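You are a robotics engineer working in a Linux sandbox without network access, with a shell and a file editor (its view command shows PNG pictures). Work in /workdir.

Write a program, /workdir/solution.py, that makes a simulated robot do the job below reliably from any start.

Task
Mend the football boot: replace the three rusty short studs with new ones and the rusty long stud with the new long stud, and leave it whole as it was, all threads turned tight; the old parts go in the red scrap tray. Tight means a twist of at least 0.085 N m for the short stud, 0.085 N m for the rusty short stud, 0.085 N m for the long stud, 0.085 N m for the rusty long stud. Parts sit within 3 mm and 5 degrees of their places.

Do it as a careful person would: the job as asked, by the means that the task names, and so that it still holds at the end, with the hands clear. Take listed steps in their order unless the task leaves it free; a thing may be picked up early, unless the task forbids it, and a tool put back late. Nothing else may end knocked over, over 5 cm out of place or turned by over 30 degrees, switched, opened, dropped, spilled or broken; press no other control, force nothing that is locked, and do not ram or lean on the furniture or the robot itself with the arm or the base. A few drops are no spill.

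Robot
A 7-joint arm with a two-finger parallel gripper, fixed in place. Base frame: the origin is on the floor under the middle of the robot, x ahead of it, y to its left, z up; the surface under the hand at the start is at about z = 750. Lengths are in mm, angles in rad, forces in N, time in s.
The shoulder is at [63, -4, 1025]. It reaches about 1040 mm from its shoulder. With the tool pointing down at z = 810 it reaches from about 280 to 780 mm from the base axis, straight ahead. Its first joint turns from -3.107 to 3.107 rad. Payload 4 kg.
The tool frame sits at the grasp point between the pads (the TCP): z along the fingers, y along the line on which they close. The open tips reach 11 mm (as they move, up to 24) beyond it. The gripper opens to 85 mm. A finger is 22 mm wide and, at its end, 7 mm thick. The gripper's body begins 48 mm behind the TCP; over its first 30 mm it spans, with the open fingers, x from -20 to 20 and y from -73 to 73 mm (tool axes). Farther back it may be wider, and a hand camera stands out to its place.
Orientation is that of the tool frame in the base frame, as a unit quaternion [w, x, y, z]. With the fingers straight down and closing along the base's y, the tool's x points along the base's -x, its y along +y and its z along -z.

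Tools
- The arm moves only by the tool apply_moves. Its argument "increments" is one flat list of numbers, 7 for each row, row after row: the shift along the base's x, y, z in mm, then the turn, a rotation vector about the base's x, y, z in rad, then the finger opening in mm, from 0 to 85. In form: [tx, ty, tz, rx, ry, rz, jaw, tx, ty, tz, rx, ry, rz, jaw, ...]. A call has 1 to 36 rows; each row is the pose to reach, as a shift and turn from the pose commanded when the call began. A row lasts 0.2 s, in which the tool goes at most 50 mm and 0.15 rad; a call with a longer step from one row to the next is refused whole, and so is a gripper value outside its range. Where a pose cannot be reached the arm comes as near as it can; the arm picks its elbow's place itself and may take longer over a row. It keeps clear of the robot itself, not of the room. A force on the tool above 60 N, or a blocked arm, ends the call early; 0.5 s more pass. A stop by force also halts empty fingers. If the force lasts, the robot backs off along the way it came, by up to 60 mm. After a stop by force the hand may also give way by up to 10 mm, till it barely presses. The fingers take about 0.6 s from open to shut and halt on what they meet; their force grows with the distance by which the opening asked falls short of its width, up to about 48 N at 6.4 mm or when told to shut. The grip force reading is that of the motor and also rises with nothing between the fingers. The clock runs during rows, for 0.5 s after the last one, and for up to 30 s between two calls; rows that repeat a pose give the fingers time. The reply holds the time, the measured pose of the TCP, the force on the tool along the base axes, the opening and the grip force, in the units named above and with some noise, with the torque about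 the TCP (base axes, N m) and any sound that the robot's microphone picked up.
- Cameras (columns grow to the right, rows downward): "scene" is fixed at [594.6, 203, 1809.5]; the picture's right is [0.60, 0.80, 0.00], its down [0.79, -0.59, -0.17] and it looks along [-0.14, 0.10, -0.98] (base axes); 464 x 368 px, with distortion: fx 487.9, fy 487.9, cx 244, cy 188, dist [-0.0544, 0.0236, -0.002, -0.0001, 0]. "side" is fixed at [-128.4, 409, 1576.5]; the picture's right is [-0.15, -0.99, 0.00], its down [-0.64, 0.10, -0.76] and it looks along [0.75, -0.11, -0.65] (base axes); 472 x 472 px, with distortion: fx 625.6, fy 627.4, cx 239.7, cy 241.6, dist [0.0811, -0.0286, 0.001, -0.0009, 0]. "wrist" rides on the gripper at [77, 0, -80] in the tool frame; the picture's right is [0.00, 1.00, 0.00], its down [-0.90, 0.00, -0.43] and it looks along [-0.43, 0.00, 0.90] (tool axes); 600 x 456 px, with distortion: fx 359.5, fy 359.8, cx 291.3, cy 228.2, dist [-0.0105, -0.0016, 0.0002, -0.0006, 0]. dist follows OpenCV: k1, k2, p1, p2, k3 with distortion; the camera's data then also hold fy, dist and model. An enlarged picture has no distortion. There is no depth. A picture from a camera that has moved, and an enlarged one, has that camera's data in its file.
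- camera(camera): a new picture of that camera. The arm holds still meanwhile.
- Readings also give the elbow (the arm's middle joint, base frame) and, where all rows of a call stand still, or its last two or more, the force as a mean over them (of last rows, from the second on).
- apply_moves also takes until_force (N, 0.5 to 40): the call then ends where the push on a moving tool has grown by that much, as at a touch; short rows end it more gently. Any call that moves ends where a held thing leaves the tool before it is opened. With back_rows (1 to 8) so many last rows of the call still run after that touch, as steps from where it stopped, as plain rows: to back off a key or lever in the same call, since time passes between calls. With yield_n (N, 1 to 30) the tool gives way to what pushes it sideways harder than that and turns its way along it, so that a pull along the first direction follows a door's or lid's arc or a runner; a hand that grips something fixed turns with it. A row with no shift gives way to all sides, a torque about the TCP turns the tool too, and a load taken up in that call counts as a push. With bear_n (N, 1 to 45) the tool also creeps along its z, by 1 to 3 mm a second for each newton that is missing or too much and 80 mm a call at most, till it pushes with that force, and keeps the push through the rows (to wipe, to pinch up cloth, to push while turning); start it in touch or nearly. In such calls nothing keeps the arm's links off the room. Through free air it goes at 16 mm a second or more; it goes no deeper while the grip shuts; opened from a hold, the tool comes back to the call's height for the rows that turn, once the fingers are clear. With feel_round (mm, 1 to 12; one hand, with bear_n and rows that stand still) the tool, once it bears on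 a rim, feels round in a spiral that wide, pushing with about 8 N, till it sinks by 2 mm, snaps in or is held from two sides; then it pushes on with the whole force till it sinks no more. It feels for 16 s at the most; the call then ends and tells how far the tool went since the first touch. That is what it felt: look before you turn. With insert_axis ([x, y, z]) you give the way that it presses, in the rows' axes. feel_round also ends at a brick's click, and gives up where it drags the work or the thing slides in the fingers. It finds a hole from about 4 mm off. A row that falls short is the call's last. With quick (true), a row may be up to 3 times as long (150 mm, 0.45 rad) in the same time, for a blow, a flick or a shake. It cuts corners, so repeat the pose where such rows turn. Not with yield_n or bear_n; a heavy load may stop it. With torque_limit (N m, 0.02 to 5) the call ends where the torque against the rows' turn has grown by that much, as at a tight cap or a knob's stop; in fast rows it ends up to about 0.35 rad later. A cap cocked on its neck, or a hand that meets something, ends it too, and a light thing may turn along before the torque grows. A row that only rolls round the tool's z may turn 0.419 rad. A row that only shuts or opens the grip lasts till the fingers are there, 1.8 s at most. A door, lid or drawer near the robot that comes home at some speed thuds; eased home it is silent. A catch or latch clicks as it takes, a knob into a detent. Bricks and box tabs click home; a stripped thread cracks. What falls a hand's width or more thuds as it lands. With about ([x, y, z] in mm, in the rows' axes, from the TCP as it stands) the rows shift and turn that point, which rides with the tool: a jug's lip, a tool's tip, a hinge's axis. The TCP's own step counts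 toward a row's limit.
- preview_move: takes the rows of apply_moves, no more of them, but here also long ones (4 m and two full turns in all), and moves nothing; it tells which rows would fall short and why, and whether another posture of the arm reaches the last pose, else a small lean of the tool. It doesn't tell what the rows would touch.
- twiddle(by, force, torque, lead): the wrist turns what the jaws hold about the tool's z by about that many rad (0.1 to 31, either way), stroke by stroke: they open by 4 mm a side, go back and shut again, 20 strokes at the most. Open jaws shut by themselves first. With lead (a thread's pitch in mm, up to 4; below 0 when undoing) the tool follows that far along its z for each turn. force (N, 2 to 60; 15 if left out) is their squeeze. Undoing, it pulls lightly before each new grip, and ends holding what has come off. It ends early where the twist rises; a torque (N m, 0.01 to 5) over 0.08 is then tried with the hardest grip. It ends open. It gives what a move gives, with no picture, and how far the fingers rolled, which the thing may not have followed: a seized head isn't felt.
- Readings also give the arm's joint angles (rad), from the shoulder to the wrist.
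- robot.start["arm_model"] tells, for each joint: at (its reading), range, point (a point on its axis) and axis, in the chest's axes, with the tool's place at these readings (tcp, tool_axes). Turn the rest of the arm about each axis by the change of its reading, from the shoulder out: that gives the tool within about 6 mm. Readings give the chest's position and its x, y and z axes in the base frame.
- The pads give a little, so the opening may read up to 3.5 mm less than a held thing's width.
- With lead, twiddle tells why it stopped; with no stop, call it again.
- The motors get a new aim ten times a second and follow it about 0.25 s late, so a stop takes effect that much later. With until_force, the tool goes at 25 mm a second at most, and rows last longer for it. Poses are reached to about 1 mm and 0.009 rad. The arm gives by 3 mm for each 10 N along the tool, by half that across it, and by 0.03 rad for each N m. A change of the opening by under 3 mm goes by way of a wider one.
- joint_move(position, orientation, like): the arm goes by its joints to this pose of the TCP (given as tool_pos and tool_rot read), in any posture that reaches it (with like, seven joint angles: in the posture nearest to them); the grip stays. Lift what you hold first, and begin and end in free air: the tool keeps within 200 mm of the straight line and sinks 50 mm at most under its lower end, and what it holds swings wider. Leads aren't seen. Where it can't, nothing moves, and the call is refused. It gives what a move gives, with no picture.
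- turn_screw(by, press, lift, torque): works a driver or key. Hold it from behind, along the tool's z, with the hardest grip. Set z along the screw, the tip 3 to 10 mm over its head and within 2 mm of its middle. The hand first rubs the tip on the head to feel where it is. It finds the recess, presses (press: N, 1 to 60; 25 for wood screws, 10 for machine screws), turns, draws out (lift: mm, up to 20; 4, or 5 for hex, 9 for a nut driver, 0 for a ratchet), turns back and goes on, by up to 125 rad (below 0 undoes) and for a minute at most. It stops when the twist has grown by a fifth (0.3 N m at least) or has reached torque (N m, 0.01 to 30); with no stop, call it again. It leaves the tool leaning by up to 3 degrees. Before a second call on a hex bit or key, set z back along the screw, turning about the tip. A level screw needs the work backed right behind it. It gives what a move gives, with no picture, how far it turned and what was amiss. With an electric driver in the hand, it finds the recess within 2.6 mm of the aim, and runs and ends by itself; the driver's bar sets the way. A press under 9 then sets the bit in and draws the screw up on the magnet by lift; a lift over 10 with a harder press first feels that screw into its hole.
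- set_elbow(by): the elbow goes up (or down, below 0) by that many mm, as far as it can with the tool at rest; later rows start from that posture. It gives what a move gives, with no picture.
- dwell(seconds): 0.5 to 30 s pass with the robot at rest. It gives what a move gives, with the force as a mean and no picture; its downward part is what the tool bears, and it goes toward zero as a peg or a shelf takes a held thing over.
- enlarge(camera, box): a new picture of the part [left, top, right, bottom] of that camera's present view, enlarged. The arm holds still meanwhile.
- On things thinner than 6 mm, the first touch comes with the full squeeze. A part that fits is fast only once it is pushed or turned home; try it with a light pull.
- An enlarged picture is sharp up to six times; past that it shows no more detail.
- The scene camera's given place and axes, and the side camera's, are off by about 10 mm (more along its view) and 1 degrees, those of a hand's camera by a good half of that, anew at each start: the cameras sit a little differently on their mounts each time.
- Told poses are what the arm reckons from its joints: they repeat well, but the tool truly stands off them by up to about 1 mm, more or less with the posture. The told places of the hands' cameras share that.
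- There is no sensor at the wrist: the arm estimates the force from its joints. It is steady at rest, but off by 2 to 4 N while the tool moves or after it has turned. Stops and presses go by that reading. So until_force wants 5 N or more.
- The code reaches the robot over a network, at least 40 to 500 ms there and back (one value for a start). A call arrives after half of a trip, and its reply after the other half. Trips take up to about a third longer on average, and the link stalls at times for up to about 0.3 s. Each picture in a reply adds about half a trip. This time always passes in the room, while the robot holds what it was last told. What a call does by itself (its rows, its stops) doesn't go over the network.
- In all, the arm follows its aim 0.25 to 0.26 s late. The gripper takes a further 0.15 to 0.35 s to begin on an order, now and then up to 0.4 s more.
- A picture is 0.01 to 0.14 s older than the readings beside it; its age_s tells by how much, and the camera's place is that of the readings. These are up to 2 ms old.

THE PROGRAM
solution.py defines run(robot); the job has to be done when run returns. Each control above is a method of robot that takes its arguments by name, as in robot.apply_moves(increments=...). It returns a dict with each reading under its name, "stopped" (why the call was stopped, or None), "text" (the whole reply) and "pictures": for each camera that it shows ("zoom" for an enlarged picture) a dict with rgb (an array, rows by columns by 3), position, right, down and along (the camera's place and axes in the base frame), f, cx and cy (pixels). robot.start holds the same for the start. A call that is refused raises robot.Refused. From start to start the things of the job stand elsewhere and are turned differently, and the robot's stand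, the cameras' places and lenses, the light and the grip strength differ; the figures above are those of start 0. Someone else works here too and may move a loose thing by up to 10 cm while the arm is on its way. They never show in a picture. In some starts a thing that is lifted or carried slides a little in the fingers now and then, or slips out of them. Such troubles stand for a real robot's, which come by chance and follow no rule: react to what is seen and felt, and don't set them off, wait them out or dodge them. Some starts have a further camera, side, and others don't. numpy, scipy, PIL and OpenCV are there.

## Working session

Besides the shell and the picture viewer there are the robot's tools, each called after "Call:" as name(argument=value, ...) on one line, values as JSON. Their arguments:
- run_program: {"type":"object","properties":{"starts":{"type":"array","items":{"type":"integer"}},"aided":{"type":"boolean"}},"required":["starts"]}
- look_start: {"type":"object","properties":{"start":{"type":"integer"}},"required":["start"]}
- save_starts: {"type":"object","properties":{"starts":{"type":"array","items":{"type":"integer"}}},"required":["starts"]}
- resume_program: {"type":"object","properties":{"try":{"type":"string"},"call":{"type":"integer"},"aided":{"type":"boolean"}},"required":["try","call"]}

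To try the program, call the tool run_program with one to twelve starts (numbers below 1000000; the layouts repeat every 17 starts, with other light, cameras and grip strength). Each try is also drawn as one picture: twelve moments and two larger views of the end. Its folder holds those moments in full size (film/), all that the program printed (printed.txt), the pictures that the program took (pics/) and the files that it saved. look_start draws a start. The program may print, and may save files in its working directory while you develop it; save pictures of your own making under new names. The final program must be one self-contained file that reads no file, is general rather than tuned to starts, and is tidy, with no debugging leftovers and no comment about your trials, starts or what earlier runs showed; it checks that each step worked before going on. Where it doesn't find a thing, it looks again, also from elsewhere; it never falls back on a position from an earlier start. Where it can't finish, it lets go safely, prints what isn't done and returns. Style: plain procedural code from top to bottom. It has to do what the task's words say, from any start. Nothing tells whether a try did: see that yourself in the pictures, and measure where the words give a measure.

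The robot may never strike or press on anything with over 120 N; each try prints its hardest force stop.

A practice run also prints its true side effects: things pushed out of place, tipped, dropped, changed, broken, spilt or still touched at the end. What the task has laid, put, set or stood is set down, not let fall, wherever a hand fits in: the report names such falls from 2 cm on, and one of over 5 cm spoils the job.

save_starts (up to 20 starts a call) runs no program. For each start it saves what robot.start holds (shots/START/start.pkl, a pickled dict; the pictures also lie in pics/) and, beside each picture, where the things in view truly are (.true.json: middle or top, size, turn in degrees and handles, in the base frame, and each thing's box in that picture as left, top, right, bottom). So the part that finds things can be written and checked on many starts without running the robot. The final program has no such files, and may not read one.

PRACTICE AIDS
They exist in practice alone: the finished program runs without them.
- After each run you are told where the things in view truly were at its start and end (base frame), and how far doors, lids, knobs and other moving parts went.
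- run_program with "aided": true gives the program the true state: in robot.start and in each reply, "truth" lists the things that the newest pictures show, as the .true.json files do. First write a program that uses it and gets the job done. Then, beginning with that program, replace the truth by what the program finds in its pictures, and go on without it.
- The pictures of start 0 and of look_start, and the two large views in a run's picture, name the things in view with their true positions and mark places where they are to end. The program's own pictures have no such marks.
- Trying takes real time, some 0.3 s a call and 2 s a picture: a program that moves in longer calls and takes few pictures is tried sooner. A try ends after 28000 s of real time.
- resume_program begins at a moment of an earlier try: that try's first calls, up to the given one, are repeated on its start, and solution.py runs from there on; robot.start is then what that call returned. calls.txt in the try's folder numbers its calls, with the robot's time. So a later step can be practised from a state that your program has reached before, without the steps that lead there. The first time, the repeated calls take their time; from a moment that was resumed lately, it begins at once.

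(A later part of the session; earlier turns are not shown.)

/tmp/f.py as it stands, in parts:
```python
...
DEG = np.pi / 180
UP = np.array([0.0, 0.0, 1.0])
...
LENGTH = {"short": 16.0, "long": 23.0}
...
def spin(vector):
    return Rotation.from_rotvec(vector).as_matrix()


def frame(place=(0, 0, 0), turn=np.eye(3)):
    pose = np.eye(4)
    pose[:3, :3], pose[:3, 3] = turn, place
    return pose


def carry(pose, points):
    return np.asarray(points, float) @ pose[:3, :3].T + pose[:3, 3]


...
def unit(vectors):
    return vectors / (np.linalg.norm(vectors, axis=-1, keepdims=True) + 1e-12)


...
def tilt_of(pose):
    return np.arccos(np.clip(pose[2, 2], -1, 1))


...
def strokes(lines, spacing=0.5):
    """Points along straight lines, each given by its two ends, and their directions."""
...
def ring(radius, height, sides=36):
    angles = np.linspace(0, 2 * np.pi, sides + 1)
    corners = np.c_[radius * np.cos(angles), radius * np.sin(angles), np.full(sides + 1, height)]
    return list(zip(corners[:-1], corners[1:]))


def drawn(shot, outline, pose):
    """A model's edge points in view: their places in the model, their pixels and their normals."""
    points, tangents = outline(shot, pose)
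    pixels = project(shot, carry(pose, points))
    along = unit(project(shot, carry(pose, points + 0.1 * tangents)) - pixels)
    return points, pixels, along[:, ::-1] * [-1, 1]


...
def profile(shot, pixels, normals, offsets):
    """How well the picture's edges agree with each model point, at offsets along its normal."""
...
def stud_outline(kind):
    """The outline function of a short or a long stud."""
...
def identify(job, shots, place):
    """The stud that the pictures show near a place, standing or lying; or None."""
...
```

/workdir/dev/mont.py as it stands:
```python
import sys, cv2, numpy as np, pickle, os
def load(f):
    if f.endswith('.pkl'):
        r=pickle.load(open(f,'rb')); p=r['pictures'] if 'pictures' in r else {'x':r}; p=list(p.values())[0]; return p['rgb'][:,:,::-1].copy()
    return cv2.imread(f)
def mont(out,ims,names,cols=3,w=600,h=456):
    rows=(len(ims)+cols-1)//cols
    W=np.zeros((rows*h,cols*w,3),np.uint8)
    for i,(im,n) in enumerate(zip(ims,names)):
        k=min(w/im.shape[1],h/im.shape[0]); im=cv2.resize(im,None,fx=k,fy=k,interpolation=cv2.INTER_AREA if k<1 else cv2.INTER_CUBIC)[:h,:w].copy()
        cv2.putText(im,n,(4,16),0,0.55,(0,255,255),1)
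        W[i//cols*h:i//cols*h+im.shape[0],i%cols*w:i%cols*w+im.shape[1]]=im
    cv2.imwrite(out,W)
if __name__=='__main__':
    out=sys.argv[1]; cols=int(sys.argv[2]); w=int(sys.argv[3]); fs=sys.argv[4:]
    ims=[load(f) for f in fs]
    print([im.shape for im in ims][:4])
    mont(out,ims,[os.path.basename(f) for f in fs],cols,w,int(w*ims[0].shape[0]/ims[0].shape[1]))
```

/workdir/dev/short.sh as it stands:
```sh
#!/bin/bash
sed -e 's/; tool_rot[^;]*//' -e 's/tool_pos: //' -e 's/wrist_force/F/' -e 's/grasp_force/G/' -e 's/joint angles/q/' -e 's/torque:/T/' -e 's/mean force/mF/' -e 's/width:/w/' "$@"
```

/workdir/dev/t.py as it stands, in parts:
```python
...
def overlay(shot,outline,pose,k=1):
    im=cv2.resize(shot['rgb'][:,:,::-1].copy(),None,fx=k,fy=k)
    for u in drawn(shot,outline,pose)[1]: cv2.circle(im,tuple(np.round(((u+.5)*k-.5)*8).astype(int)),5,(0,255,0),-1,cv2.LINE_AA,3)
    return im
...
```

Call:
run_program(starts=[1,3,6,7,9,11,12,14], aided=true)

```text
start 1: the program ran to its end; ended at 2820 s after 688 calls; force stops 0; side effects: none; picture: runs/016_start1/film.png
truly, at the start (base frame, mm): short stud middle [334.0, -335.0, 761.0], turned 58.0 degrees; short stud middle [489.0, -313.0, 775.0], turned -135.0 degrees; short stud middle [292.0, -484.0, 918.0], turned -45.0 degrees; short stud middle [483.0, -361.0, 775.0], turned -135.0 degrees; long stud middle [531.0, -356.0, 778.0], turned -135.0 degrees; long stud middle [420.0, -428.0, 922.0], turned -45.0 degrees; rusty short stud middle [259.0, -525.0, 918.0], turned -45.0 degrees; rusty short stud middle [292.0, -558.0, 918.0], turned -45.0 degrees; rusty short stud middle [333.0, -525.0, 918.0], turned -45.0 degrees; rusty long stud middle [389.0, -398.0,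 922.0], turned -45.0 degrees; scrap tray top [193.0, -585.0, 754.0], turned -125.0 degrees; water mister trigger middle [543.0, -284.0, 915.0], turned to -0.0 degrees (shut 0.0, open 22.0); amber soap bottle pump middle [578.0, -395.0, 907.0], slid to -0.0 (shut 0.0, open 11.0); white water mister middle [561.0, -266.0, 854.0], turned 45.0 degrees; lid middle [562.0, -461.0, 901.0], turned -30.0 degrees; stud rack middle [486.0, -337.0, 760.0], turned -135.0 degrees
truly, at the end (base frame, mm): short stud middle [292.0, -558.0, 918.0], turned 139.0 degrees; short stud middle [333.0, -525.0, 918.0], turned -140.0 degrees; short stud middle [292.0, -484.0, 918.0], turned -45.0 degrees; short stud middle [259.0, -525.0, 918.0], turned -42.0 degrees; long stud middle [389.0, -398.0, 922.0], turned -159.0 degrees; long stud middle [420.0, -428.0, 922.0], turned -45.0 degrees; rusty short stud middle [190.0, -589.0, 763.0], turned -122.0 degrees; rusty short stud middle [163.0, -596.0, 762.0], turned -38.0 degrees; rusty short stud middle [176.0, -574.0, 762.0], turned -55.0 degrees; rusty long stud middle [210.0, -590.0, 764.0], turned 43.0 degrees; scrap tray top [193.0, -585.0, 754.0], turned -125.0 degrees; water mister trigger middle [543.0, -284.0, 915.0], turned to -0.0 degrees (shut 0.0, open 22.0); conditioner bottle pump middle [333.0, -643.0, 897.0], slid to -0.0 (shut 0.0, open 11.0); lid middle [456.0, -521.0, 838.0], turned 45.0 degrees; lid middle [423.0, -552.0, 811.0], turned 45.0 degrees; lid middle [393.0, -578.0, 811.0], turned 45.0 degrees
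truly, parts that move: water mister trigger turns from 0 (shut) to 22 (open) degrees: -0 at the start, -0 to -0 on the way, -0 at the end; amber soap bottle pump slides from 0 (shut) to 11 (open) mm: -0 at the start, -0 to -0 on the way, -0 at the end; conditioner bottle pump slides from 0 (shut) to 11 (open) mm: -0 at the start, -0 to -0 on the way, -0 at the end; white foam cleaner bottle pump slides from 0 (shut) to 11 (open) mm: -0 at the start, -0 to -0 on the way, -0 at the end; acetone dish pump slides from 0 (shut) to 6 (open) mm: -0 at the start, -0 to -0 on the way, -0 at the end

start 3: the program ran to its end; ended at 3500 s after 1287 calls; force stops 0; side effects: none; picture: runs/016_start3/film.png
truly, at the start (base frame, mm): short stud middle [582.0, 216.0, 761.0], turned -149.0 degrees; short stud middle [424.0, 444.0, 775.0], turned -50.0 degrees; short stud middle [590.0, 257.0, 918.0], turned 45.0 degrees; short stud middle [471.0, 434.0, 775.0], turned -50.0 degrees; long stud middle [470.0, 482.0, 778.0], turned -50.0 degrees; long stud middle [534.0, 384.0, 922.0], turned 45.0 degrees; rusty short stud middle [631.0, 224.0, 918.0], turned 45.0 degrees; rusty short stud middle [664.0, 257.0, 918.0], turned 45.0 degrees; rusty short stud middle [631.0, 298.0, 918.0], turned 45.0 degrees; rusty long stud middle [504.0, 354.0, 922.0], turned 45.0 degrees; scrap tray top [733.0, 161.0, 754.0], turned -45.0 degrees
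truly, at the end (base frame, mm): short stud middle [631.0, 298.0, 918.0], turned -110.0 degrees; short stud middle [664.0, 257.0, 918.0], turned -10.0 degrees; short stud middle [590.0, 257.0, 918.0], turned 45.0 degrees; short stud middle [631.0, 224.0, 918.0], turned 10.0 degrees; long stud middle [504.0, 354.0, 922.0], turned -70.0 degrees; long stud middle [534.0, 384.0, 922.0], turned 45.0 degrees; rusty short stud middle [755.0, 168.0, 765.0], turned 74.0 degrees; rusty short stud middle [724.0, 161.0, 762.0], turned 49.0 degrees; rusty short stud middle [745.0, 128.0, 763.0], turned 7.0 degrees; rusty long stud middle [701.0, 139.0, 767.0], turned 77.0 degrees; scrap tray top [736.0, 161.0, 754.0], turned -45.0 degrees; water mister trigger middle [390.0, 508.0, 915.0], turned to -0.0 degrees (shut 0.0, open 22.0); conditioner bottle pump middle [749.0, 298.0, 897.0], slid to -0.0 (shut 0.0, open 11.0); lid middle [627.0, 420.0, 838.0], turned 135.0 degrees; lid middle [658.0, 387.0, 811.0], turned 135.0 degrees; amber soap bottle pump middle [501.0, 543.0, 907.0], slid to -0.0 (shut 0.0, open 11.0)
truly, parts that move: water mister trigger turns from 0 (shut) to 22 (open) degrees: -0 at the start, -0 to -0 on the way, -0 at the end; conditioner bottle pump slides from 0 (shut) to 11 (open) mm: -0 at the start, -0 to -0 on the way, -0 at the end; amber soap bottle pump slides from 0 (shut) to 11 (open) mm: -0 at the start, -0 to -0 on the way, -0 at the end; acetone dish pump slides from 0 (shut) to 6 (open) mm: -0 at the start, -0 to -0 on the way, -0 at the end; white foam cleaner bottle pump slides from 0 (shut) to 11 (open) mm: -0 at the start, -0 to -0 on the way, -0 at the end
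get ready: the four rusty studs are not all in sight
get ready: the four rusty studs are not all in sight
get ready: the four rusty studs are not all in sight
take out: the stud that is wanted is nowhere in sight

start 6: the program ran to its end; ended at 3385 s after 1137 calls; force stops 0; side effects: none; picture: runs/016_start6/film.png
truly, at the start (base frame, mm): short stud middle [527.0, -217.0, 761.0], turned -111.0 degrees; short stud middle [607.0, 62.0, 775.0], turned -96.0 degrees; short stud middle [599.0, -186.0, 918.0], turned 0.0 degrees; short stud middle [633.0, 22.0, 775.0], turned -96.0 degrees; long stud middle [666.0, 57.0, 778.0], turned -96.0 degrees; long stud middle [650.0, -56.0, 922.0], turned 0.0 degrees; rusty short stud middle [605.0, -238.0, 918.0], turned 0.0 degrees; rusty short stud middle [651.0, -238.0, 918.0], turned 0.0 degrees; rusty short stud middle [657.0, -186.0, 918.0], turned 0.0 degrees; rusty long stud middle [607.0, -56.0, 922.0], turned 0.0 degrees; scrap tray top [538.0, -308.0, 754.0], turned -169.0 degrees; red scrap tray middle [538.0, -308.0, 764.0], turned -169.0 degrees; conditioner bottle pump middle [740.0, -269.0, 897.0], slid to -0.0 (shut 0.0, open 11.0)
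truly, at the end (base frame, mm): short stud middle [651.0, -238.0, 918.0], turned -51.0 degrees; short stud middle [605.0, -238.0, 918.0], turned -110.0 degrees; short stud middle [599.0, -186.0, 918.0], turned 0.0 degrees; short stud middle [657.0, -186.0, 918.0], turned -80.0 degrees; long stud middle [607.0, -56.0, 922.0], turned -130.0 degrees; long stud middle [650.0, -56.0, 922.0], turned 0.0 degrees; rusty short stud middle [535.0, -289.0, 765.0], turned -31.0 degrees; rusty short stud middle [533.0, -320.0, 765.0], turned -95.0 degrees; rusty short stud middle [561.0, -306.0, 765.0], turned 89.0 degrees; rusty long stud middle [510.0, -296.0, 768.0], turned 27.0 degrees; scrap tray top [539.0, -308.0, 754.0], turned -169.0 degrees; water mister trigger middle [635.0, 133.0, 915.0], turned to -0.0 degrees (shut 0.0, open 22.0); red scrap tray middle [539.0, -308.0, 764.0], turned -169.0 degrees; conditioner bottle pump middle [740.0, -269.0, 897.0], slid to -0.0 (shut 0.0, open 11.0); lid middle [741.0, -96.0, 838.0], turned 90.0 degrees; stud rack middle [620.0, 42.0, 760.0], turned -96.0 degrees
truly, parts that move: conditioner bottle pump slides from 0 (shut) to 11 (open) mm: -0 at the start, -0 to -0 on the way, -0 at the end; water mister trigger turns from 0 (shut) to 22 (open) degrees: -0 at the start, -0 to -0 on the way, -0 at the end; amber soap bottle pump slides from 0 (shut) to 11 (open) mm: -0 at the start, -0 to -0 on the way, -0 at the end; acetone dish pump slides from 0 (shut) to 6 (open) mm: -0 at the start, -0 to -0 on the way, -0 at the end; white foam cleaner bottle pump slides from 0 (shut) to 11 (open) mm: -0 at the start, -0 to -0 on the way, -0 at the end
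get ready: the four rusty studs are not all in sight
get ready: the four rusty studs are not all in sight
get ready: the four rusty studs are not all in sight
get ready: the four rusty studs are not all in sight
get ready: the four rusty studs are not all in sight

start 7: the program ran to its end; ended at 2743 s after 753 calls; force stops 0; side effects: none; picture: runs/016_start7/film.png
truly, at the start (base frame, mm): short stud middle [462.0, 199.0, 761.0], turned 159.0 degrees; short stud middle [556.0, 175.0, 775.0], turned -87.0 degrees; short stud middle [549.0, -86.0, 918.0], turned 0.0 degrees; short stud middle [588.0, 139.0, 775.0], turned -87.0 degrees; long stud middle [616.0, 179.0, 778.0], turned -87.0 degrees; long stud middle [599.0, 44.0, 922.0], turned 0.0 degrees; rusty short stud middle [555.0, -138.0, 918.0], turned 0.0 degrees; rusty short stud middle [601.0, -138.0, 918.0], turned 0.0 degrees; rusty short stud middle [607.0, -86.0, 918.0], turned 0.0 degrees; rusty long stud middle [556.0, 44.0, 922.0], turned 0.0 degrees; scrap tray top [444.0, -51.0, 754.0], turned 133.0 degrees; red scrap tray middle [444.0, -51.0, 764.0], turned 133.0 degrees
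truly, at the end (base frame, mm): short stud middle [607.0, -86.0, 918.0], turned -160.0 degrees; short stud middle [601.0, -138.0, 918.0], turned -50.0 degrees; short stud middle [549.0, -86.0, 918.0], turned 0.0 degrees; short stud middle [555.0, -138.0, 918.0], turned 5.0 degrees; long stud middle [556.0, 44.0, 922.0], turned -110.0 degrees; long stud middle [599.0, 44.0, 922.0], turned 0.0 degrees; rusty short stud middle [460.0, -26.0, 765.0], turned 147.0 degrees; rusty short stud middle [455.0, -60.0, 765.0], turned -128.0 degrees; rusty short stud middle [427.0, -44.0, 765.0], turned 52.0 degrees; rusty long stud middle [423.0, -76.0, 768.0], turned -102.0 degrees; scrap tray top [444.0, -51.0, 754.0], turned 133.0 degrees; red scrap tray middle [444.0, -51.0, 764.0], turned 133.0 degrees; conditioner bottle pump middle [690.0, -169.0, 897.0], slid to -0.0 (shut 0.0, open 11.0); water mister trigger middle [585.0, 233.0, 915.0], turned to -0.0 degrees (shut 0.0, open 22.0); lid middle [690.0, 4.0, 838.0], turned 90.0 degrees; lid middle [687.0, -81.0, 811.0], turned 90.0 degrees
truly, parts that move: conditioner bottle pump slides from 0 (shut) to 11 (open) mm: -0 at the start, -0 to -0 on the way, -0 at the end; water mister trigger turns from 0 (shut) to 22 (open) degrees: -0 at the start, -0 to -0 on the way, -0 at the end; amber soap bottle pump slides from 0 (shut) to 11 (open) mm: -0 at the start, -0 to -0 on the way, -0 at the end; acetone dish pump slides from 0 (shut) to 6 (open) mm: -0 at the start, -0 to -0 on the way, -0 at the end; white foam cleaner bottle pump slides from 0 (shut) to 11 (open) mm: -0 at the start, -0 to -0 on the way, -0 at the end

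start 9: the program ran to its end; ended at 2090 s after 542 calls; force stops 0; side effects: none; picture: runs/016_start9/film.png
truly, at the start (base frame, mm): short stud middle [549.0, 118.0, 761.0], turned -103.0 degrees; short stud middle [617.0, 124.0, 775.0], turned -90.0 degrees; short stud middle [599.0, -136.0, 918.0], turned 0.0 degrees; short stud middle [647.0, 86.0, 775.0], turned -90.0 degrees; long stud middle [677.0, 124.0, 778.0], turned -90.0 degrees; long stud middle [650.0, -6.0, 922.0], turned 0.0 degrees; rusty short stud middle [605.0, -188.0, 918.0], turned 0.0 degrees; rusty short stud middle [651.0, -188.0, 918.0], turned 0.0 degrees; rusty short stud middle [657.0, -136.0, 918.0], turned 0.0 degrees; rusty long stud middle [607.0, -6.0, 922.0], turned 0.0 degrees; scrap tray top [509.0, -202.0, 754.0], turned -33.0 degrees; red scrap tray middle [509.0, -202.0, 764.0], turned -33.0 degrees
truly, at the end (base frame, mm): short stud middle [651.0, -188.0, 918.0], turned -49.0 degrees; short stud middle [605.0, -188.0, 918.0], turned -60.0 degrees; short stud middle [599.0, -136.0, 918.0], turned 0.0 degrees; short stud middle [647.0, 86.0, 775.0], turned -90.0 degrees; long stud middle [677.0, 124.0, 778.0], turned -90.0 degrees; long stud middle [650.0, -6.0, 922.0], turned 0.0 degrees; rusty short stud middle [500.0, -220.0, 765.0], turned -27.0 degrees; rusty short stud middle [515.0, -191.0, 765.0], turned -83.0 degrees; rusty short stud middle [486.0, -193.0, 765.0], turned 66.0 degrees; rusty long stud middle [528.0, -218.0, 768.0], turned 5.0 degrees; scrap tray top [509.0, -202.0, 754.0], turned -33.0 degrees; red scrap tray middle [509.0, -202.0, 764.0], turned -33.0 degrees; water mister trigger middle [635.0, 183.0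, 915.0], turned to -0.0 degrees (shut 0.0, open 22.0); conditioner bottle pump middle [740.0, -219.0, 897.0], slid to -0.0 (shut 0.0, open 11.0); lid middle [741.0, -46.0, 838.0], turned 90.0 degrees; lid middle [739.0, -91.0, 811.0], turned 90.0 degrees
truly, parts that move: conditioner bottle pump slides from 0 (shut) to 11 (open) mm: -0 at the start, -0 to -0 on the way, -0 at the end; water mister trigger turns from 0 (shut) to 22 (open) degrees: -0 at the start, -0 to -0 on the way, -0 at the end; white foam cleaner bottle pump slides from 0 (shut) to 11 (open) mm: -0 at the start, -0 to -0 on the way, -0 at the end; amber soap bottle pump slides from 0 (shut) to 11 (open) mm: -0 at the start, -0 to -0 on the way, -0 at the end; acetone dish pump slides from 0 (shut) to 6 (open) mm: -0 at the start, -0 to -0 on the way, -0 at the end
put in: the arm stopped on its way: None
put in: the arm stopped on its way: None
put in: the arm stopped on its way: None
put in: the arm stopped on its way: None
put in: the arm stopped on its way: None
put in: the arm stopped on its way: None
put in: the arm stopped on its way: None
Not done for the short stud's socket at [ 658. -137.  921.]: it has no tight new stud.
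put in: the arm stopped on its way: None
put in: the arm stopped on its way: None
put in: the arm stopped on its way: None
put in: the arm stopped on its way: None
put in: the arm stopped on its way: None
put in: the arm stopped on its way: None
put in: the arm stopped on its way: None
Not done for the long stud's socket at [607.  -6. 921.]: it has no tight new stud.

start 11: the program ran to its end; ended at 968 s after 796 calls; force stops 0; side effects: stud is still touched; picture: runs/016_start11/film.png
truly, at the start (base frame, mm): short stud middle [596.0, 134.0, 759.0], turned -110.0 degrees; short stud middle [658.0, 221.0, 775.0], turned -90.0 degrees; short stud middle [649.0, -36.0, 918.0], turned 0.0 degrees; short stud middle [688.0, 183.0, 775.0], turned -90.0 degrees; long stud middle [718.0, 221.0, 778.0], turned -90.0 degrees; long stud middle [699.0, 94.0, 922.0], turned 0.0 degrees; rusty short stud middle [655.0, -88.0, 918.0], turned 0.0 degrees; rusty short stud middle [701.0, -88.0, 918.0], turned 0.0 degrees; rusty short stud middle [707.0, -36.0, 918.0], turned 0.0 degrees; rusty long stud middle [656.0, 94.0, 922.0], turned 0.0 degrees; scrap tray top [682.0, -205.0, 754.0], turned -90.0 degrees
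truly, at the end (base frame, mm): short stud middle [659.0, 313.0, 1052.0], turned -90.0 degrees; short stud middle [658.0, 221.0, 775.0], turned -90.0 degrees; short stud middle [649.0, -36.0, 918.0], turned 0.0 degrees; short stud middle [688.0, 183.0, 775.0], turned -90.0 degrees; long stud middle [718.0, 221.0, 778.0], turned -90.0 degrees; long stud middle [699.0, 94.0, 922.0], turned 0.0 degrees; rusty short stud middle [655.0, -88.0, 918.0], turned 0.0 degrees; rusty short stud middle [675.0, -205.0, 765.0], turned 41.0 degrees; rusty short stud middle [707.0, -36.0, 918.0], turned 0.0 degrees; rusty long stud middle [656.0, 94.0, 922.0], turned 0.0 degrees; scrap tray top [682.0, -205.0, 754.0], turned -90.0 degrees; water mister trigger middle [685.0, 283.0, 915.0], turned to -0.0 degrees (shut 0.0, open 22.0); amber soap bottle pump middle [788.0, 230.0, 907.0], slid to -0.0 (shut 0.0, open 11.0); white water mister middle [685.0, 309.0, 854.0], turned 90.0 degrees; lid middle [823.0, 171.0, 901.0], turned 15.0 degrees; amber soap bottle middle [788.0, 232.0, 818.0], turned 60.0 degrees
truly, parts that move: conditioner bottle pump slides from 0 (shut) to 11 (open) mm: -0 at the start, -0 to -0 on the way, -0 at the end; water mister trigger turns from 0 (shut) to 22 (open) degrees: -0 at the start, -0 to -0 on the way, -0 at the end; amber soap bottle pump slides from 0 (shut) to 11 (open) mm: -0 at the start, -0 to -0 on the way, -0 at the end; acetone dish pump slides from 0 (shut) to 6 (open) mm: -0 at the start, -0 to -0 on the way, -0 at the end; white foam cleaner bottle pump slides from 0 (shut) to 11 (open) mm: -0 at the start, -0 to -0 on the way, -0 at the end
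put in: the hand finds no room
put in: the hand finds no room
put in: the hand finds no room
put in: the hand finds no room
put in: the hand finds no room
put in: the hand finds no room
put in: the hand finds no room
Not done for the short stud's socket at [701. -88. 920.]: it has no tight new stud.
set aside: the hand finds no room
set aside: the hand finds no room
set aside: the hand finds no room
set aside: the hand finds no room
set aside: the hand finds no room
set aside: the hand finds no room
set aside: the hand finds no room
Not done: there is no place to put the held stud, so the work ends here.

start 12: the program ran to its end; ended at 1635 s after 512 calls; force stops 0; side effects: none; picture: runs/016_start12/film.png
truly, at the start (base frame, mm): short stud middle [618.0, -54.0, 761.0], turned 86.0 degrees; short stud middle [667.0, 124.0, 775.0], turned -90.0 degrees; short stud middle [649.0, -136.0, 918.0], turned 0.0 degrees; short stud middle [697.0, 86.0, 775.0], turned -90.0 degrees; long stud middle [727.0, 124.0, 778.0], turned -90.0 degrees; long stud middle [699.0, -6.0, 922.0], turned 0.0 degrees; rusty short stud middle [655.0, -188.0, 918.0], turned 0.0 degrees; rusty short stud middle [701.0, -188.0, 918.0], turned 0.0 degrees; rusty short stud middle [707.0, -136.0, 918.0], turned 0.0 degrees; rusty long stud middle [656.0, -6.0, 922.0], turned 0.0 degrees; scrap tray top [563.0, -169.0, 754.0], turned 59.0 degrees; red scrap tray middle [563.0, -169.0, 764.0], turned 59.0 degrees; conditioner bottle pump middle [790.0, -219.0, 897.0], slid to -0.0 (shut 0.0, open 11.0)
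truly, at the end (base frame, mm): short stud middle [707.0, -136.0, 918.0], turned 80.0 degrees; short stud middle [701.0, -188.0, 923.0], turned -130.0 degrees; short stud middle [649.0, -136.0, 918.0], turned 0.0 degrees; short stud middle [697.0, 86.0, 775.0], turned -90.0 degrees; long stud middle [727.0, 124.0, 778.0], turned -90.0 degrees; long stud middle [699.0, -6.0, 922.0], turned 0.0 degrees; rusty short stud middle [655.0, -188.0, 918.0], turned 0.0 degrees; rusty short stud middle [560.0, -142.0, 765.0], turned 164.0 degrees; rusty short stud middle [551.0, -174.0, 765.0], turned -19.0 degrees; rusty long stud middle [573.0, -169.0, 762.0], turned 50.0 degrees; scrap tray top [563.0, -169.0, 754.0], turned 59.0 degrees; red scrap tray middle [563.0, -169.0, 764.0], turned 59.0 degrees; water mister trigger middle [685.0, 183.0, 915.0], turned to -0.0 degrees (shut 0.0, open 22.0); lid middle [790.0, -46.0, 838.0], turned 90.0 degrees; conditioner bottle pump middle [790.0, -219.0, 897.0], slid to -0.0 (shut 0.0, open 11.0); amber soap bottle pump middle [788.0, 130.0, 907.0], slid to -0.0 (shut 0.0, open 11.0)
truly, parts that move: conditioner bottle pump slides from 0 (shut) to 11 (open) mm: -0 at the start, -0 to -0 on the way, -0 at the end; water mister trigger turns from 0 (shut) to 22 (open) degrees: -0 at the start, -0 to -0 on the way, -0 at the end; white foam cleaner bottle pump slides from 0 (shut) to 11 (open) mm: -0 at the start, -0 to -0 on the way, -0 at the end; amber soap bottle pump slides from 0 (shut) to 11 (open) mm: -0 at the start, -0 to -0 on the way, -0 at the end; acetone dish pump slides from 0 (shut) to 6 (open) mm: -0 at the start, -0 to -0 on the way, -0 at the end
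put in: the hand finds no room
put in: the arm stopped on its way: None
put in: the arm stopped on its way: None
put in: the arm stopped on its way: None
put in: the arm stopped on its way: None
put in: the arm stopped on its way: None
put in: the arm stopped on its way: None
Not done for the short stud's socket at [ 700. -188.  920.]: it has no tight new stud.
take out: the hand finds no room
take out: the arm stopped on its way: None
take out: the arm stopped on its way: None
take out: the arm stopped on its way: None
take out: the arm stopped on its way: None
take out: the arm stopped on its way: None
take out: the arm stopped on its way: None
Not done for the short stud's socket at [ 654. -188.  920.]: its rusty stud is not in the tray.
put in: the rusty stud is still in the socket
put in: the arm stopped on its way: None
put in: the arm stopped on its way: None
put in: the arm stopped on its way: None
put in: the arm stopped on its way: None
put in: the arm stopped on its way: None
put in: the arm stopped on its way: None
Not done for the short stud's socket at [ 654. -188.  920.]: it has no tight new stud.
put in: the arm stopped on its way: None
put in: the arm stopped on its way: None
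put in: the arm stopped on its way: None
put in: the arm stopped on its way: None
put in: the arm stopped on its way: None
put in: the arm stopped on its way: None
put in: the arm stopped on its way: None
Not done for the long stud's socket at [656.  -6. 919.]: it has no tight new stud.

start 14: the program ran to its end; ended at 2356 s after 1042 calls; force stops 0; side effects: rusty stud is still touched; picture: runs/016_start14/film.png
truly, at the start (base frame, mm): short stud middle [543.0, 53.0, 761.0], turned 156.0 degrees; short stud middle [661.0, 216.0, 775.0], turned -80.0 degrees; short stud middle [649.0, -36.0, 918.0], turned 0.0 degrees; short stud middle [697.0, 183.0, 775.0], turned -80.0 degrees; long stud middle [720.0, 226.0, 778.0], turned -80.0 degrees; long stud middle [699.0, 94.0, 922.0], turned 0.0 degrees; rusty short stud middle [655.0, -88.0, 918.0], turned 0.0 degrees; rusty short stud middle [701.0, -88.0, 918.0], turned 0.0 degrees; rusty short stud middle [707.0, -36.0, 918.0], turned 0.0 degrees; rusty long stud middle [656.0, 94.0, 922.0], turned 0.0 degrees; scrap tray top [675.0, -165.0, 754.0], turned 68.0 degrees; conditioner bottle pump middle [790.0, -119.0, 897.0], slid to -0.0 (shut 0.0, open 11.0); white foam cleaner bottle pump middle [820.0, -246.0, 947.0], slid to -0.0 (shut 0.0, open 11.0)
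truly, at the end (base frame, mm): short stud middle [655.0, -88.0, 918.0], turned -160.0 degrees; short stud middle [707.0, -36.0, 918.0], turned -90.0 degrees; short stud middle [649.0, -36.0, 918.0], turned 0.0 degrees; short stud middle [697.0, 183.0, 775.0], turned -80.0 degrees; long stud middle [720.0, 226.0, 778.0], turned -80.0 degrees; long stud middle [699.0, 94.0, 922.0], turned 0.0 degrees; rusty short stud middle [673.0, -190.0, 762.0], turned -37.0 degrees; rusty short stud middle [663.0, -260.0, 1044.0], turned 89.0 degrees; rusty short stud middle [682.0, -172.0, 762.0], turned 119.0 degrees; rusty long stud middle [656.0, 94.0, 922.0], turned 0.0 degrees; scrap tray top [675.0, -165.0, 754.0], turned 68.0 degrees; white foam cleaner bottle pump middle [820.0, -246.0, 947.0], slid to -0.0 (shut 0.0, open 11.0); conditioner bottle pump middle [790.0, -119.0, 897.0], slid to -0.0 (shut 0.0, open 11.0); lid middle [846.0, -154.0, 921.0], turned 78.0 degrees; white foam cleaner bottle middle [818.0, -245.0, 864.0], turned 100.0 degrees; small mixing cup middle [797.0, -336.0, 842.0], turned 90.0 degrees
truly, parts that move: conditioner bottle pump slides from 0 (shut) to 11 (open) mm: -0 at the start, -0 to -0 on the way, -0 at the end; white foam cleaner bottle pump slides from 0 (shut) to 11 (open) mm: -0 at the start, -0 to -0 on the way, -0 at the end; water mister trigger turns from 0 (shut) to 22 (open) degrees: -0 at the start, -0 to -0 on the way, -0 at the end; amber soap bottle pump slides from 0 (shut) to 11 (open) mm: -0 at the start, -0 to -0 on the way, -0 at the end; acetone dish pump slides from 0 (shut) to 6 (open) mm: -0 at the start, -0 to -0 on the way, -0 at the end
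get ready: the four rusty studs are not all in sight
take out: the hand finds no room
take out: the hand finds no room
take out: the hand finds no room
take out: the hand finds no room
take out: the hand finds no room
take out: the hand finds no room
take out: the hand finds no room
Not done for the short stud's socket at [701. -88. 920.]: its rusty stud is not in the tray.
set aside: the hand finds no room
set aside: the hand finds no room
set aside: the hand finds no room
set aside: the hand finds no room
set aside: the hand finds no room
set aside: the hand finds no room
set aside: the hand finds no room
Not done: there is no place to put the held stud, so the work ends here.
```

```bash
cd /workdir
for s in 9 12; do echo == $s; dev/short.sh runs/016_start$s/log.txt | grep -B9 -m1 "TROUBLE" | grep -v enlarge | cut -c1-520; done
```

```text
== 9
    >> identify id048 [657.52, -136.76, 921.5] None [] cpu 1.81
#419 apply_moves {'increments': 3, 'last': [-21.74, 5.34, -11.05, -0.06, -0.25, 0.0, 28.0]} | t: 1668.1 ; [579.5, -118.3, 999.6] ; F: [-0.8, 0.8, 2.1] ; T [-0.15, 0.19, 0.01] ; w 28.8 ; G: 0.0 ; q: [-2.515, -0.918, -1.391, 1.791, -1.321, 1.328, 1.059]
#421 apply_moves {'increments': 6, 'last': [48.38, -11.68, 28.77, 0.11, 0.51, -0.01, 28.0]} | t: 1670.3 ; [628.1, -131.4, 1028.1] ; F: [-1.0, 1.6, 0.2] ; T [-0.28, -0.06, -0.05] ; w 28.8 ; G: 0.1 ; q: [-2.997, -1.018, -1.63, 0.815, -1.089, 1.934, 0.513]
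    >> identify id049 [657.52, -136.76, 921.5] None [] cpu 1.75
#423 apply_moves {'increments': 7, 'last': [-140.14, -71.45, -17.74, -0.08, -0.25, -0.22, 28.0]} | t: 1674.4 ; [488.1, -202.1, 1010.1] ; F: [-0.7, -0.2, 0.2] ; T [-0.16, 0.21, 0.0] ; w 28.8 ; G: 0.0 ; q: [-2.754, -0.888, -1.365, 1.667, -1.059, 1.534, 0.937]
#425 apply_moves {'increments': 6, 'last': [-133.51, -46.49, -6.23, 0.18, -0.48, -0.04, 28.0]} | t: 1676.5 ; [375.7, -241.0, 1005.5] ; F: [-0.7, -0.5, 2.7] ; T [-0.11, 0.44, -0.12] ; w 28.8 ; G: 0.0 ; q: [-3.06, -0.443, -1.545, 2.101, -1.114, 1.319, 1.464] ; out of reach, approached as far as the arm can: row 5 (row 5: joint 1 at its end (1 is at the shoulder); short by 23.0 mm and 0.087 rad)
    >> TROUBLE ('the arm stopped on its way: None',)
== 12
#327 apply_moves {'increments': 6, 'last': [-51.15, 14.66, -16.24, -0.15, -0.5, 0.0, 28.0]} | t: 1141.8 ; [594.5, -157.6, 996.3] ; F: [0.8, -0.8, 2.2] ; T [0.16, 0.22, 0.01] ; w 28.9 ; G: 0.1 ; q: [-2.522, -0.922, -1.426, 2.002, -1.651, 1.141, 1.314]
    >> identify id041 [700.29, -187.85, 920.08] short False 0.65 -0.01 [700.35, -187.79, 918.13] tilt 0.0 TRUTH short stud err [-0.6, 0.2, 0.1] yaw -130.0(80) tilt 0(0) cpu 0.33
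#329 preview_move {'increments': 10, 'last': [105.85, -30.19, -19.12, -0.03, 0.76, 0.61, 28.0]} | would fall short: row 3, 4, 5, 6, 7, 8, 9, 10 (row 3: joint 1 at its end (1 is at the shoulder); short by 17.0 mm and 0.157 rad; another posture of the arm reaches the last pose)
#330 preview_move {'increments': 12, 'last': [105.85, -30.19, -19.12, -0.45, 0.71, 1.6, 28.0]} | would fall short: row 5, 6, 7, 8, 9, 10, 11, 12 (row 5: joint 1 at its end (1 is at the shoulder); short by 17.0 mm and 0.279 rad; another posture of the arm reaches the last pose)
#331 preview_move {'increments': 14, 'last': [105.85, -30.19, -19.12, -0.91, 0.48, 2.57, 28.0]} | would fall short: row 7, 8, 9, 10, 11, 12, 13, 14 (row 7: joint 1 at its end (1 is at the shoulder); short by 16.0 mm and 0.436 rad; another posture of the arm reaches the last pose)
#332 preview_move {'increments': 10, 'last': [105.85, -30.19, -19.12, 0.35, 0.67, -0.39, 28.0]} | would fall short: row 3, 4, 5, 6, 7, 8, 9, 10 (row 3: joint 1 at its end (1 is at the shoulder); short by 17.0 mm and 0.122 rad; another posture of the arm reaches the last pose)
#333 preview_move {'increments': 12, 'last': [105.85, -30.19, -19.12, 0.69, 0.43, -1.38, 28.0]} | would fall short: row 5, 6, 7, 8, 9, 10, 11, 12 (row 5: joint 1 at its end (1 is at the shoulder); short by 16.0 mm and 0.227 rad; another posture of the arm reaches the last pose)
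#334 preview_move {'increments': 14, 'last': [105.85, -30.19, -19.12, 0.97, 0.03, -2.35, 28.0]} | would fall short: row 7, 8, 9, 10, 11, 12, 13, 14 (row 7: joint 1 at its end (1 is at the shoulder); short by 17.0 mm and 0.401 rad; another posture of the arm reaches the last pose)
    >> TROUBLE ('the hand finds no room',)
```

```bash
cd /workdir && for s in 3 6 14; do echo == $s; grep ">>" runs/016_start$s/log.txt | awk '/plan/{exit} {print}' | sed -e 's/TRUTH.*cpu//' -e 's/spots.*//' | cut -c8-130 | head -17; done
```

```text
== 3
survey sole 905.61 tray [733.79, 150.46, 778.0] on sole 6 
identify id002 [590.46, 257.49, 922.72] short False 0.68 -0.0 [590.97, 257.1, 913.57] tilt 0.0  0.33
identify id003 [533.51, 383.94, 925.71] long False 0.61 -0.01 [534.49, 384.7, 913.6] tilt 0.0  0.33
identify id004 [630.76, 297.71, 919.96] short True 0.62 0.28 [631.84, 298.02, 913.3] tilt 0.0  0.34
identify id005 [631.41, 224.79, 920.61] short True 0.62 0.28 [631.82, 224.55, 913.78] tilt 0.0  0.34
identify id006 [663.55, 257.29, 920.82] short True 0.61 0.28 [664.46, 257.07, 913.52] tilt 0.0  0.32
identify id007 [504.4, 354.18, 922.83] short True 0.53 0.28 [504.18, 354.36, 913.15] tilt 0.0  1.92
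TROUBLE ('the four rusty studs are not all in sight',)
survey sole 905.57 tray [734.04, 152.2, 778.0] on sole 6 
identify id009 [590.41, 257.51, 922.48] short False 0.68 -0.01 [590.97, 256.82, 913.68] tilt 0.0  0.39
identify id010 [533.53, 383.79, 925.4] long False 0.62 -0.01 [534.48, 384.67, 913.6] tilt 0.0  0.36
identify id011 [630.97, 297.7, 920.11] short True 0.6 0.28 [631.96, 298.11, 912.88] tilt 0.0  2.09
identify id012 [663.84, 256.93, 920.67] short True 0.61 0.28 [664.6, 257.08, 913.08] tilt 0.0  0.37
identify id013 [631.62, 224.63, 920.13] short True 0.63 0.28 [631.78, 224.55, 913.36] tilt 0.0  0.38
identify id014 [504.04, 354.45, 923.0] short True 0.52 0.28 [504.23, 354.49, 913.04] tilt 0.0  2.2
TROUBLE ('the four rusty studs are not all in sight',)
survey sole 905.57 tray [733.58, 150.75, 778.0] on sole 6 
== 6
survey sole 761.27 tray [538.49, -300.91, 778.0] on sole 4 
identify id002 [627.01, 24.09, 777.58] short False 0.67 -0.0 [632.78, 22.28, 770.82] tilt 0.0  0.32
identify id003 [563.18, -250.99, 775.73] None [] cpu 2.18
identify id004 [563.18, -250.99, 775.73] None [] cpu 2.02
identify id005 [572.71, -279.78, 774.42] None [] cpu 1.99
identify id006 [572.71, -279.78, 774.42] None [] cpu 2.04
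identify id007 [575.39, -294.83, 774.2] None [] cpu 1.97
identify id008 [575.39, -294.83, 774.2] None [] cpu 1.83
TROUBLE ('the four rusty studs are not all in sight',)
survey sole 761.6 tray [538.49, -300.91, 778.0] on sole 4 
identify id010 [626.54, 23.19, 777.79] short False 0.68 -0.0 [632.9, 22.24, 769.92] tilt 0.0  0.36
identify id011 [553.54, -251.21, 774.67] None [] cpu 2.12
identify id012 [553.54, -251.21, 774.67] None [] cpu 2.16
identify id013 [586.74, 13.17, 773.56] None [] cpu 2.03
identify id014 [586.74, 13.17, 773.56] None [] cpu 2.2
identify id015 [574.0, -282.4, 776.05] None [] cpu 1.91
identify id016 [574.0, -282.4, 776.05] None [] cpu 1.93
== 14
survey sole 905.6 tray [655.03, -169.94, 778.0] on sole 6 
identify id002 [698.05, 93.77, 925.38] None ['long stud'] cpu 1.79
identify id003 [698.05, 93.77, 925.38] long False 0.74 -0.01 [699.84, 93.4, 913.22] tilt 0.0  0.32
identify id004 [649.81, -35.82, 922.26] short False 0.7 -0.01 [649.31, -36.44, 913.22] tilt 0.0  0.36
identify id005 [706.11, -36.18, 920.1] short True 0.65 0.28 [707.1, -36.33, 913.24] tilt 0.0  0.38
identify id006 [655.06, -88.0, 920.02] short True 0.65 0.28 [655.38, -88.37, 912.72] tilt 0.0  0.39
identify id007 [700.52, -87.57, 920.09] short True 0.63 0.28 [701.31, -88.57, 913.31] tilt 0.0  0.33
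identify id008 [656.52, 93.38, 921.81] short True 0.57 0.27 [656.73, 93.37, 922.0] tilt 180.0  2.05
TROUBLE ('the four rusty studs are not all in sight',)
survey sole 905.56 tray [657.01, -169.89, 778.0] on sole 6 
identify id010 [649.6, -35.73, 922.2] short False 0.7 -0.01 [649.3, -36.52, 913.74] tilt 0.0  0.33
identify id011 [698.63, 93.72, 925.16] short False 0.54 -0.01 [699.73, 93.62, 913.53] tilt 0.0  2.0
identify id012 [655.26, -87.54, 920.38] short True 0.65 0.28 [655.2, -88.35, 913.87] tilt 0.0  0.38
identify id013 [706.15, -35.86, 920.04] short True 0.66 0.28 [707.09, -36.36, 913.85] tilt 0.0  0.37
identify id014 [700.83, -87.66, 920.44] short True 0.64 0.28 [701.14, -88.3, 913.45] tilt 0.0  0.35
identify id015 [656.7, 94.01, 921.95] long True 0.6 0.28 [656.78, 93.5, 913.24] tilt 0.0  0.38
identify id016 [655.2, -88.35, 920.87] short True 0.69 0.28 [655.34, -88.37, 912.88] tilt 0.0  0.38
```

```bash
cd /workdir && for s in 1 3 6 7 9 11 12 14; do d=runs/016_start$s; echo $s $(stat -c %y $d/map001.pkl | cut -c12-19) $(stat -c %y $d/log.txt | cut -c12-19) $(ls $d/pics | wc -l) $(du -sm $d | cut -f1)MB $(grep -c "^#.*twiddle" $d/log.txt); done; df -h /workdir | tail -1
python3 - <<'E'
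import re
for s in (1,7,9,12):
    prev=0; tot={}; flip=None
    for l in open('/workdir/runs/016_start%d/log.txt'%s):
        m=re.match(r'#(\d+) (\w+).*?t: ([\d.]+)',l)
        if not m: continue
        t=float(m[3]); tot[m[2]]=tot.get(m[2],0)+t-prev; prev=t
    print(s,{k:round(v) for k,v in tot.items()})
E
for s in 9 12; do echo == $s; python3 - <<E
import re
L=[l for l in open('/workdir/runs/016_start$s/log.txt') if 'joint angles' in l]
rows=[(l.split()[0],l.split()[1],re.search(r'tool_pos: (\[.*?\])',l)[1],eval(re.search(r'joint angles: (\[.*?\])',l)[1])) for l in L]
k=max(i for i,r in enumerate(rows) if abs(r[3][2])<0.8 and all(abs(x[3][0])<2.4 for x in rows[3:i+1]))
for r in rows[k-2:k+7]: print(r)
E
done
```

```text
1 00:46:48 01:54:41 336 160MB 52
3 00:47:33 02:13:51 920 370MB 52
6 00:46:42 02:11:27 750 303MB 51
7 00:47:30 01:53:28 422 182MB 52
9 00:47:33 01:34:50 252 121MB 40
11 00:47:26 01:19:54 614 140MB 7
12 00:46:36 01:24:24 230 99MB 27
14 00:46:33 01:53:22 792 186MB 33
/dev/vda        252G  3.7G   78G   5% /
1 {'joint_move': 10, 'apply_moves': 1064, 'dwell': 4, 'twiddle': 1742}
7 {'joint_move': 9, 'apply_moves': 991, 'dwell': 3, 'twiddle': 1739}
9 {'joint_move': 9, 'apply_moves': 711, 'dwell': 3, 'twiddle': 1366}
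12 {'joint_move': 9, 'apply_moves': 682, 'dwell': 3, 'twiddle': 940}
== 9
('#300', 'apply_moves', '[486.6, -106.1, 1003.4]', [-0.286, 0.15, -0.271, 1.957, 0.497, 0.756, -0.593])
('#302', 'apply_moves', '[541.8, -223.9, 1024.4]', [-0.754, 0.571, -0.384, 1.208, 0.023, 1.363, 0.035])
('#304', 'apply_moves', '[433.2, 81.7, 994.1]', [-0.583, -0.145, -0.686, 2.457, -1.26, 0.148, 1.279])
('#306', 'apply_moves', '[563.4, 108.7, 1010.7]', [-2.309, -0.55, -2.056, 1.529, -0.618, 1.168, 0.546])
('#309', 'apply_moves', '[555.4, 110.5, 975.9]', [-2.039, -0.473, -1.962, 1.934, -0.768, 0.586, 0.485])
('#310', 'apply_moves', '[603.9, 121.5, 832.2]', [-2.513, -0.677, -2.587, 1.969, -1.375, 0.209, 1.054])
('#312', 'apply_moves', '[612.5, 123.8, 809.4]', [-2.515, -0.745, -2.583, 1.95, -1.574, 0.218, 1.22])
('#313', 'apply_moves', '[612.1, 124.3, 809.5]', [-2.496, -0.75, -2.559, 1.939, -1.494, 0.234, 1.124])
('#314', 'apply_moves', '[611.9, 123.3, 808.5]', [-2.477, -0.763, -2.522, 1.948, -1.574, 0.265, 1.196])
== 12
('#276', 'apply_moves', '[507.4, -126.9, 1000.5]', [-0.07, 0.126, 0.232, 2.012, -0.065, 0.518, 0.066])
('#278', 'apply_moves', '[528.0, -278.7, 1025.4]', [-0.829, 0.597, 0.023, 1.244, -0.569, 1.41, 0.571])
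('#280', 'apply_moves', '[433.6, 50.8, 997.3]', [-0.449, -0.154, -0.483, 2.464, -1.096, 0.143, 1.124])
('#282', 'apply_moves', '[573.8, 72.7, 1010.8]', [-2.384, -0.557, -2.059, 1.517, -0.616, 1.169, 0.539])
('#284', 'apply_moves', '[508.9, 62.4, 1001.0]', [-2.063, -0.246, -1.941, 2.016, -0.576, 0.613, 0.606])
('#286', 'apply_moves', '[641.4, 81.3, 1029.8]', [-2.726, -0.855, -2.19, 0.798, -0.658, 1.752, 0.349])
('#288', 'apply_moves', '[537.5, 66.9, 1005.1]', [-1.986, -0.476, -1.859, 1.82, -0.44, 0.775, 0.337])
('#290', 'apply_moves', '[489.1, -82.0, 1005.5]', [-3.012, -0.304, -2.124, 2.047, -1.105, 1.138, 1.421])
('#292', 'apply_moves', '[521.8, 20.3, 1000.0]', [-2.178, -0.293, -1.925, 1.986, -0.644, 0.654, 0.656])
```

```bash
cd /workdir && cat > dev/t19.py <<'E'
exec(open('/workdir/dev/t.py').read())
ims=[]
for f in sys.argv[1:]:
    d=pickle.load(open('/workdir/runs/'+f+'.pkl','rb')); job=SimpleNamespace(white=d['white'])
    r=identify(job,d['shots'],d['place'])
    print(f,r and (r.kind,round(r.score,2),round(tilt_of(r.pose)/DEG),round(r.redness,2),r.in_tray),[(t['name'],t['centre'],t['tilt']) for t in d['truth']])
    for s in d['shots']:
        im=overlay(s,stud_outline(r.kind),r.pose) if r else s['rgb'][:,:,::-1]
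        ims.append(cv2.resize(im[58:398,130:470],(300,300)))
while len(ims)%4: ims.append(ims[0]*0)
cv2.imwrite('/workdir/my/m.png',np.vstack([np.hstack(ims[i:i+4]) for i in range(0,len(ims),4)]))
E
python3 dev/t19.py 016_start3/id007 016_start14/id002 016_start14/id008 016_start14/id011; ls runs/016*/id*.pkl | wc -l
```

```text
016_start3/id007 ('short', 0.53, 0, np.float32(0.28), np.False_) [('rusty long stud', [504.0, 354.0, 922.0], 0)]
016_start14/id002 None [('long stud', [699.0, 94.0, 922.0], 0)]
016_start14/id008 ('short', 0.57, 180, np.float32(0.27), np.False_) [('rusty long stud', [656.0, 94.0, 922.0], 0)]
016_start14/id011 ('short', 0.54, 0, np.float32(-0.01), np.False_) [('long stud', [699.0, 94.0, 922.0], 0)]
441
```

View /workdir/my/m.png

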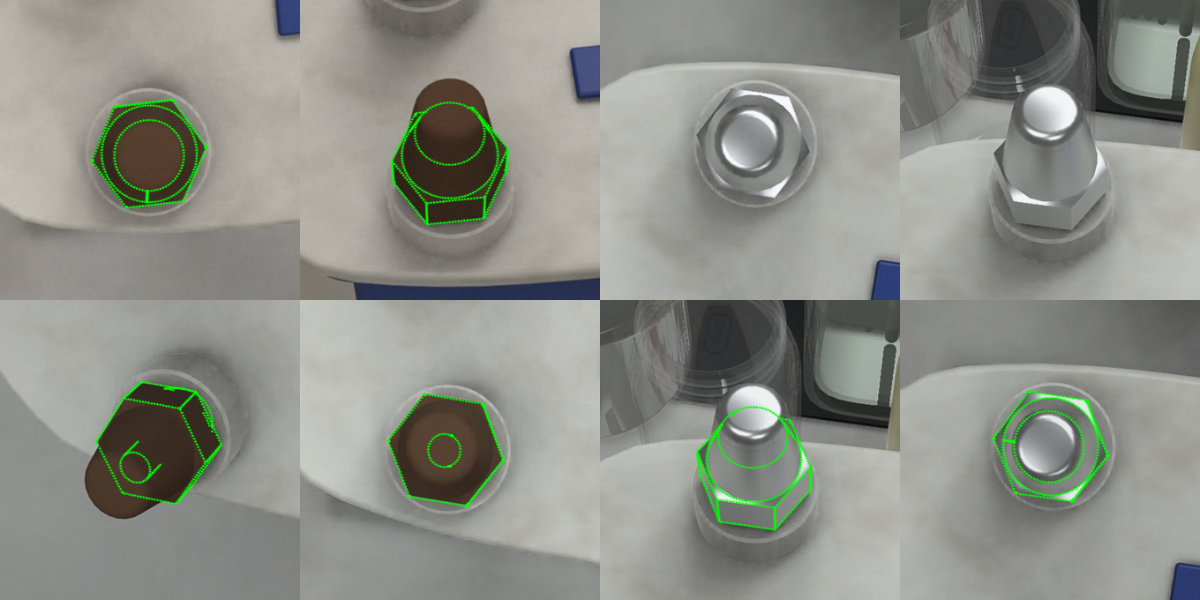

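```bash
cd /workdir && cat > dev/t20.py <<'E'
exec(open('/workdir/dev/t.py').read())
import re,collections
acc=collections.defaultdict(list)
R=np.arange(3,6.1,.3); D=np.arange(-.6,2.2,.4)
for st in (1,7,9,12):
  for l in open('/workdir/runs/016_start%d/log.txt'%st):
    m=re.search(r'identify (id\d+) \[.*?\] (short|long) (True|False) ([\d.]+) \S+ (\[.*?\]) tilt 0.0 TRUTH (.*?) err .*? yaw \S+\((-?\d+)\)',l)
    if not m or m[2] not in m[6]: continue
    d=pickle.load(open('/workdir/runs/016_start%d/%s.pkl'%(st,m[1]),'rb')); pose=frame(eval(m[5]),spin(float(m[7])*DEG*UP))
    for s in d['shots']:
        eye=carry(np.linalg.inv(pose),s['pose'][:3,3]); obl=np.arctan2(np.hypot(*eye[:2]),eye[2])>20*DEG
        for part in ('near','far') if obl else ('top',):
            T=np.zeros((len(D),len(R)))
            for i,dz in enumerate(D):
                for j,r in enumerate(R):
                    p,t=strokes(ring(r,LENGTH[m[2]]-dz)); c=unit(p[:,:2])@unit(eye[:2])
                    k={'near':c>-.3,'far':c<-.3,'top':c>-2}[part]
                    T[i,j]=profile(s,*drawn(s,lambda *a:(p[k],t[k]),pose)[1:],np.linspace(-1,1,3)).max(1).mean()
            acc[(m[3],m[2],part)].append(T)
for k in sorted(acc):
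    T=np.mean(acc[k],0); i,j=np.unravel_index(T.argmax(),T.shape)
    print(k,len(acc[k]),'best drop %.1f r %.1f score %.2f'%(D[i],R[j],T.max()),' at drop .2:',np.round(T[2],2))
E
time python3 dev/t20.py
```

```text
('False', 'long', 'far') 8 best drop 0.6 r 4.2 score 0.85  at drop .2: [0.07 0.24 0.59 0.85 0.69 0.69 0.78 0.45 0.13 0.06 0.02]
('False', 'long', 'near') 8 best drop -0.2 r 4.2 score 0.73  at drop .2: [0.06 0.34 0.59 0.68 0.73 0.47 0.32 0.5  0.52 0.41 0.34]
('False', 'long', 'top') 8 best drop 1.8 r 5.4 score 0.77  at drop .2: [0.04 0.29 0.55 0.62 0.63 0.53 0.36 0.73 0.72 0.19 0.1 ]
('False', 'short', 'far') 33 best drop 1.8 r 5.7 score 0.78  at drop .2: [0.01 0.06 0.23 0.51 0.77 0.72 0.7  0.68 0.29 0.06 0.04]
('False', 'short', 'near') 33 best drop 0.2 r 4.2 score 0.76  at drop .2: [0.   0.04 0.22 0.57 0.76 0.65 0.43 0.45 0.57 0.51 0.33]
('False', 'short', 'top') 33 best drop -0.2 r 4.5 score 0.67  at drop .2: [0.01 0.07 0.37 0.6  0.59 0.67 0.53 0.57 0.64 0.33 0.1 ]
('True', 'long', 'far') 9 best drop 1.0 r 5.1 score 0.90  at drop .2: [0.03 0.02 0.05 0.18 0.32 0.71 0.87 0.48 0.1  0.07 0.06]
('True', 'long', 'near') 9 best drop 0.6 r 5.4 score 0.59  at drop .2: [0.04 0.04 0.07 0.07 0.09 0.18 0.25 0.4  0.52 0.42 0.25]
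('True', 'long', 'top') 9 best drop 1.8 r 5.1 score 0.60  at drop .2: [0.04 0.04 0.05 0.05 0.04 0.13 0.43 0.59 0.39 0.17 0.09]
('True', 'short', 'far') 28 best drop 1.0 r 5.4 score 0.85  at drop .2: [0.03 0.03 0.02 0.03 0.08 0.36 0.77 0.78 0.26 0.03 0.03]
('True', 'short', 'near') 28 best drop 0.6 r 5.4 score 0.54  at drop .2: [0.03 0.02 0.02 0.03 0.04 0.07 0.14 0.31 0.49 0.41 0.19]
('True', 'short', 'top') 28 best drop 1.8 r 5.4 score 0.62  at drop .2: [0.04 0.03 0.04 0.05 0.04 0.04 0.17 0.56 0.59 0.22 0.04]
real	0m17.148s
user	0m17.179s
sys	0m0.262s
```

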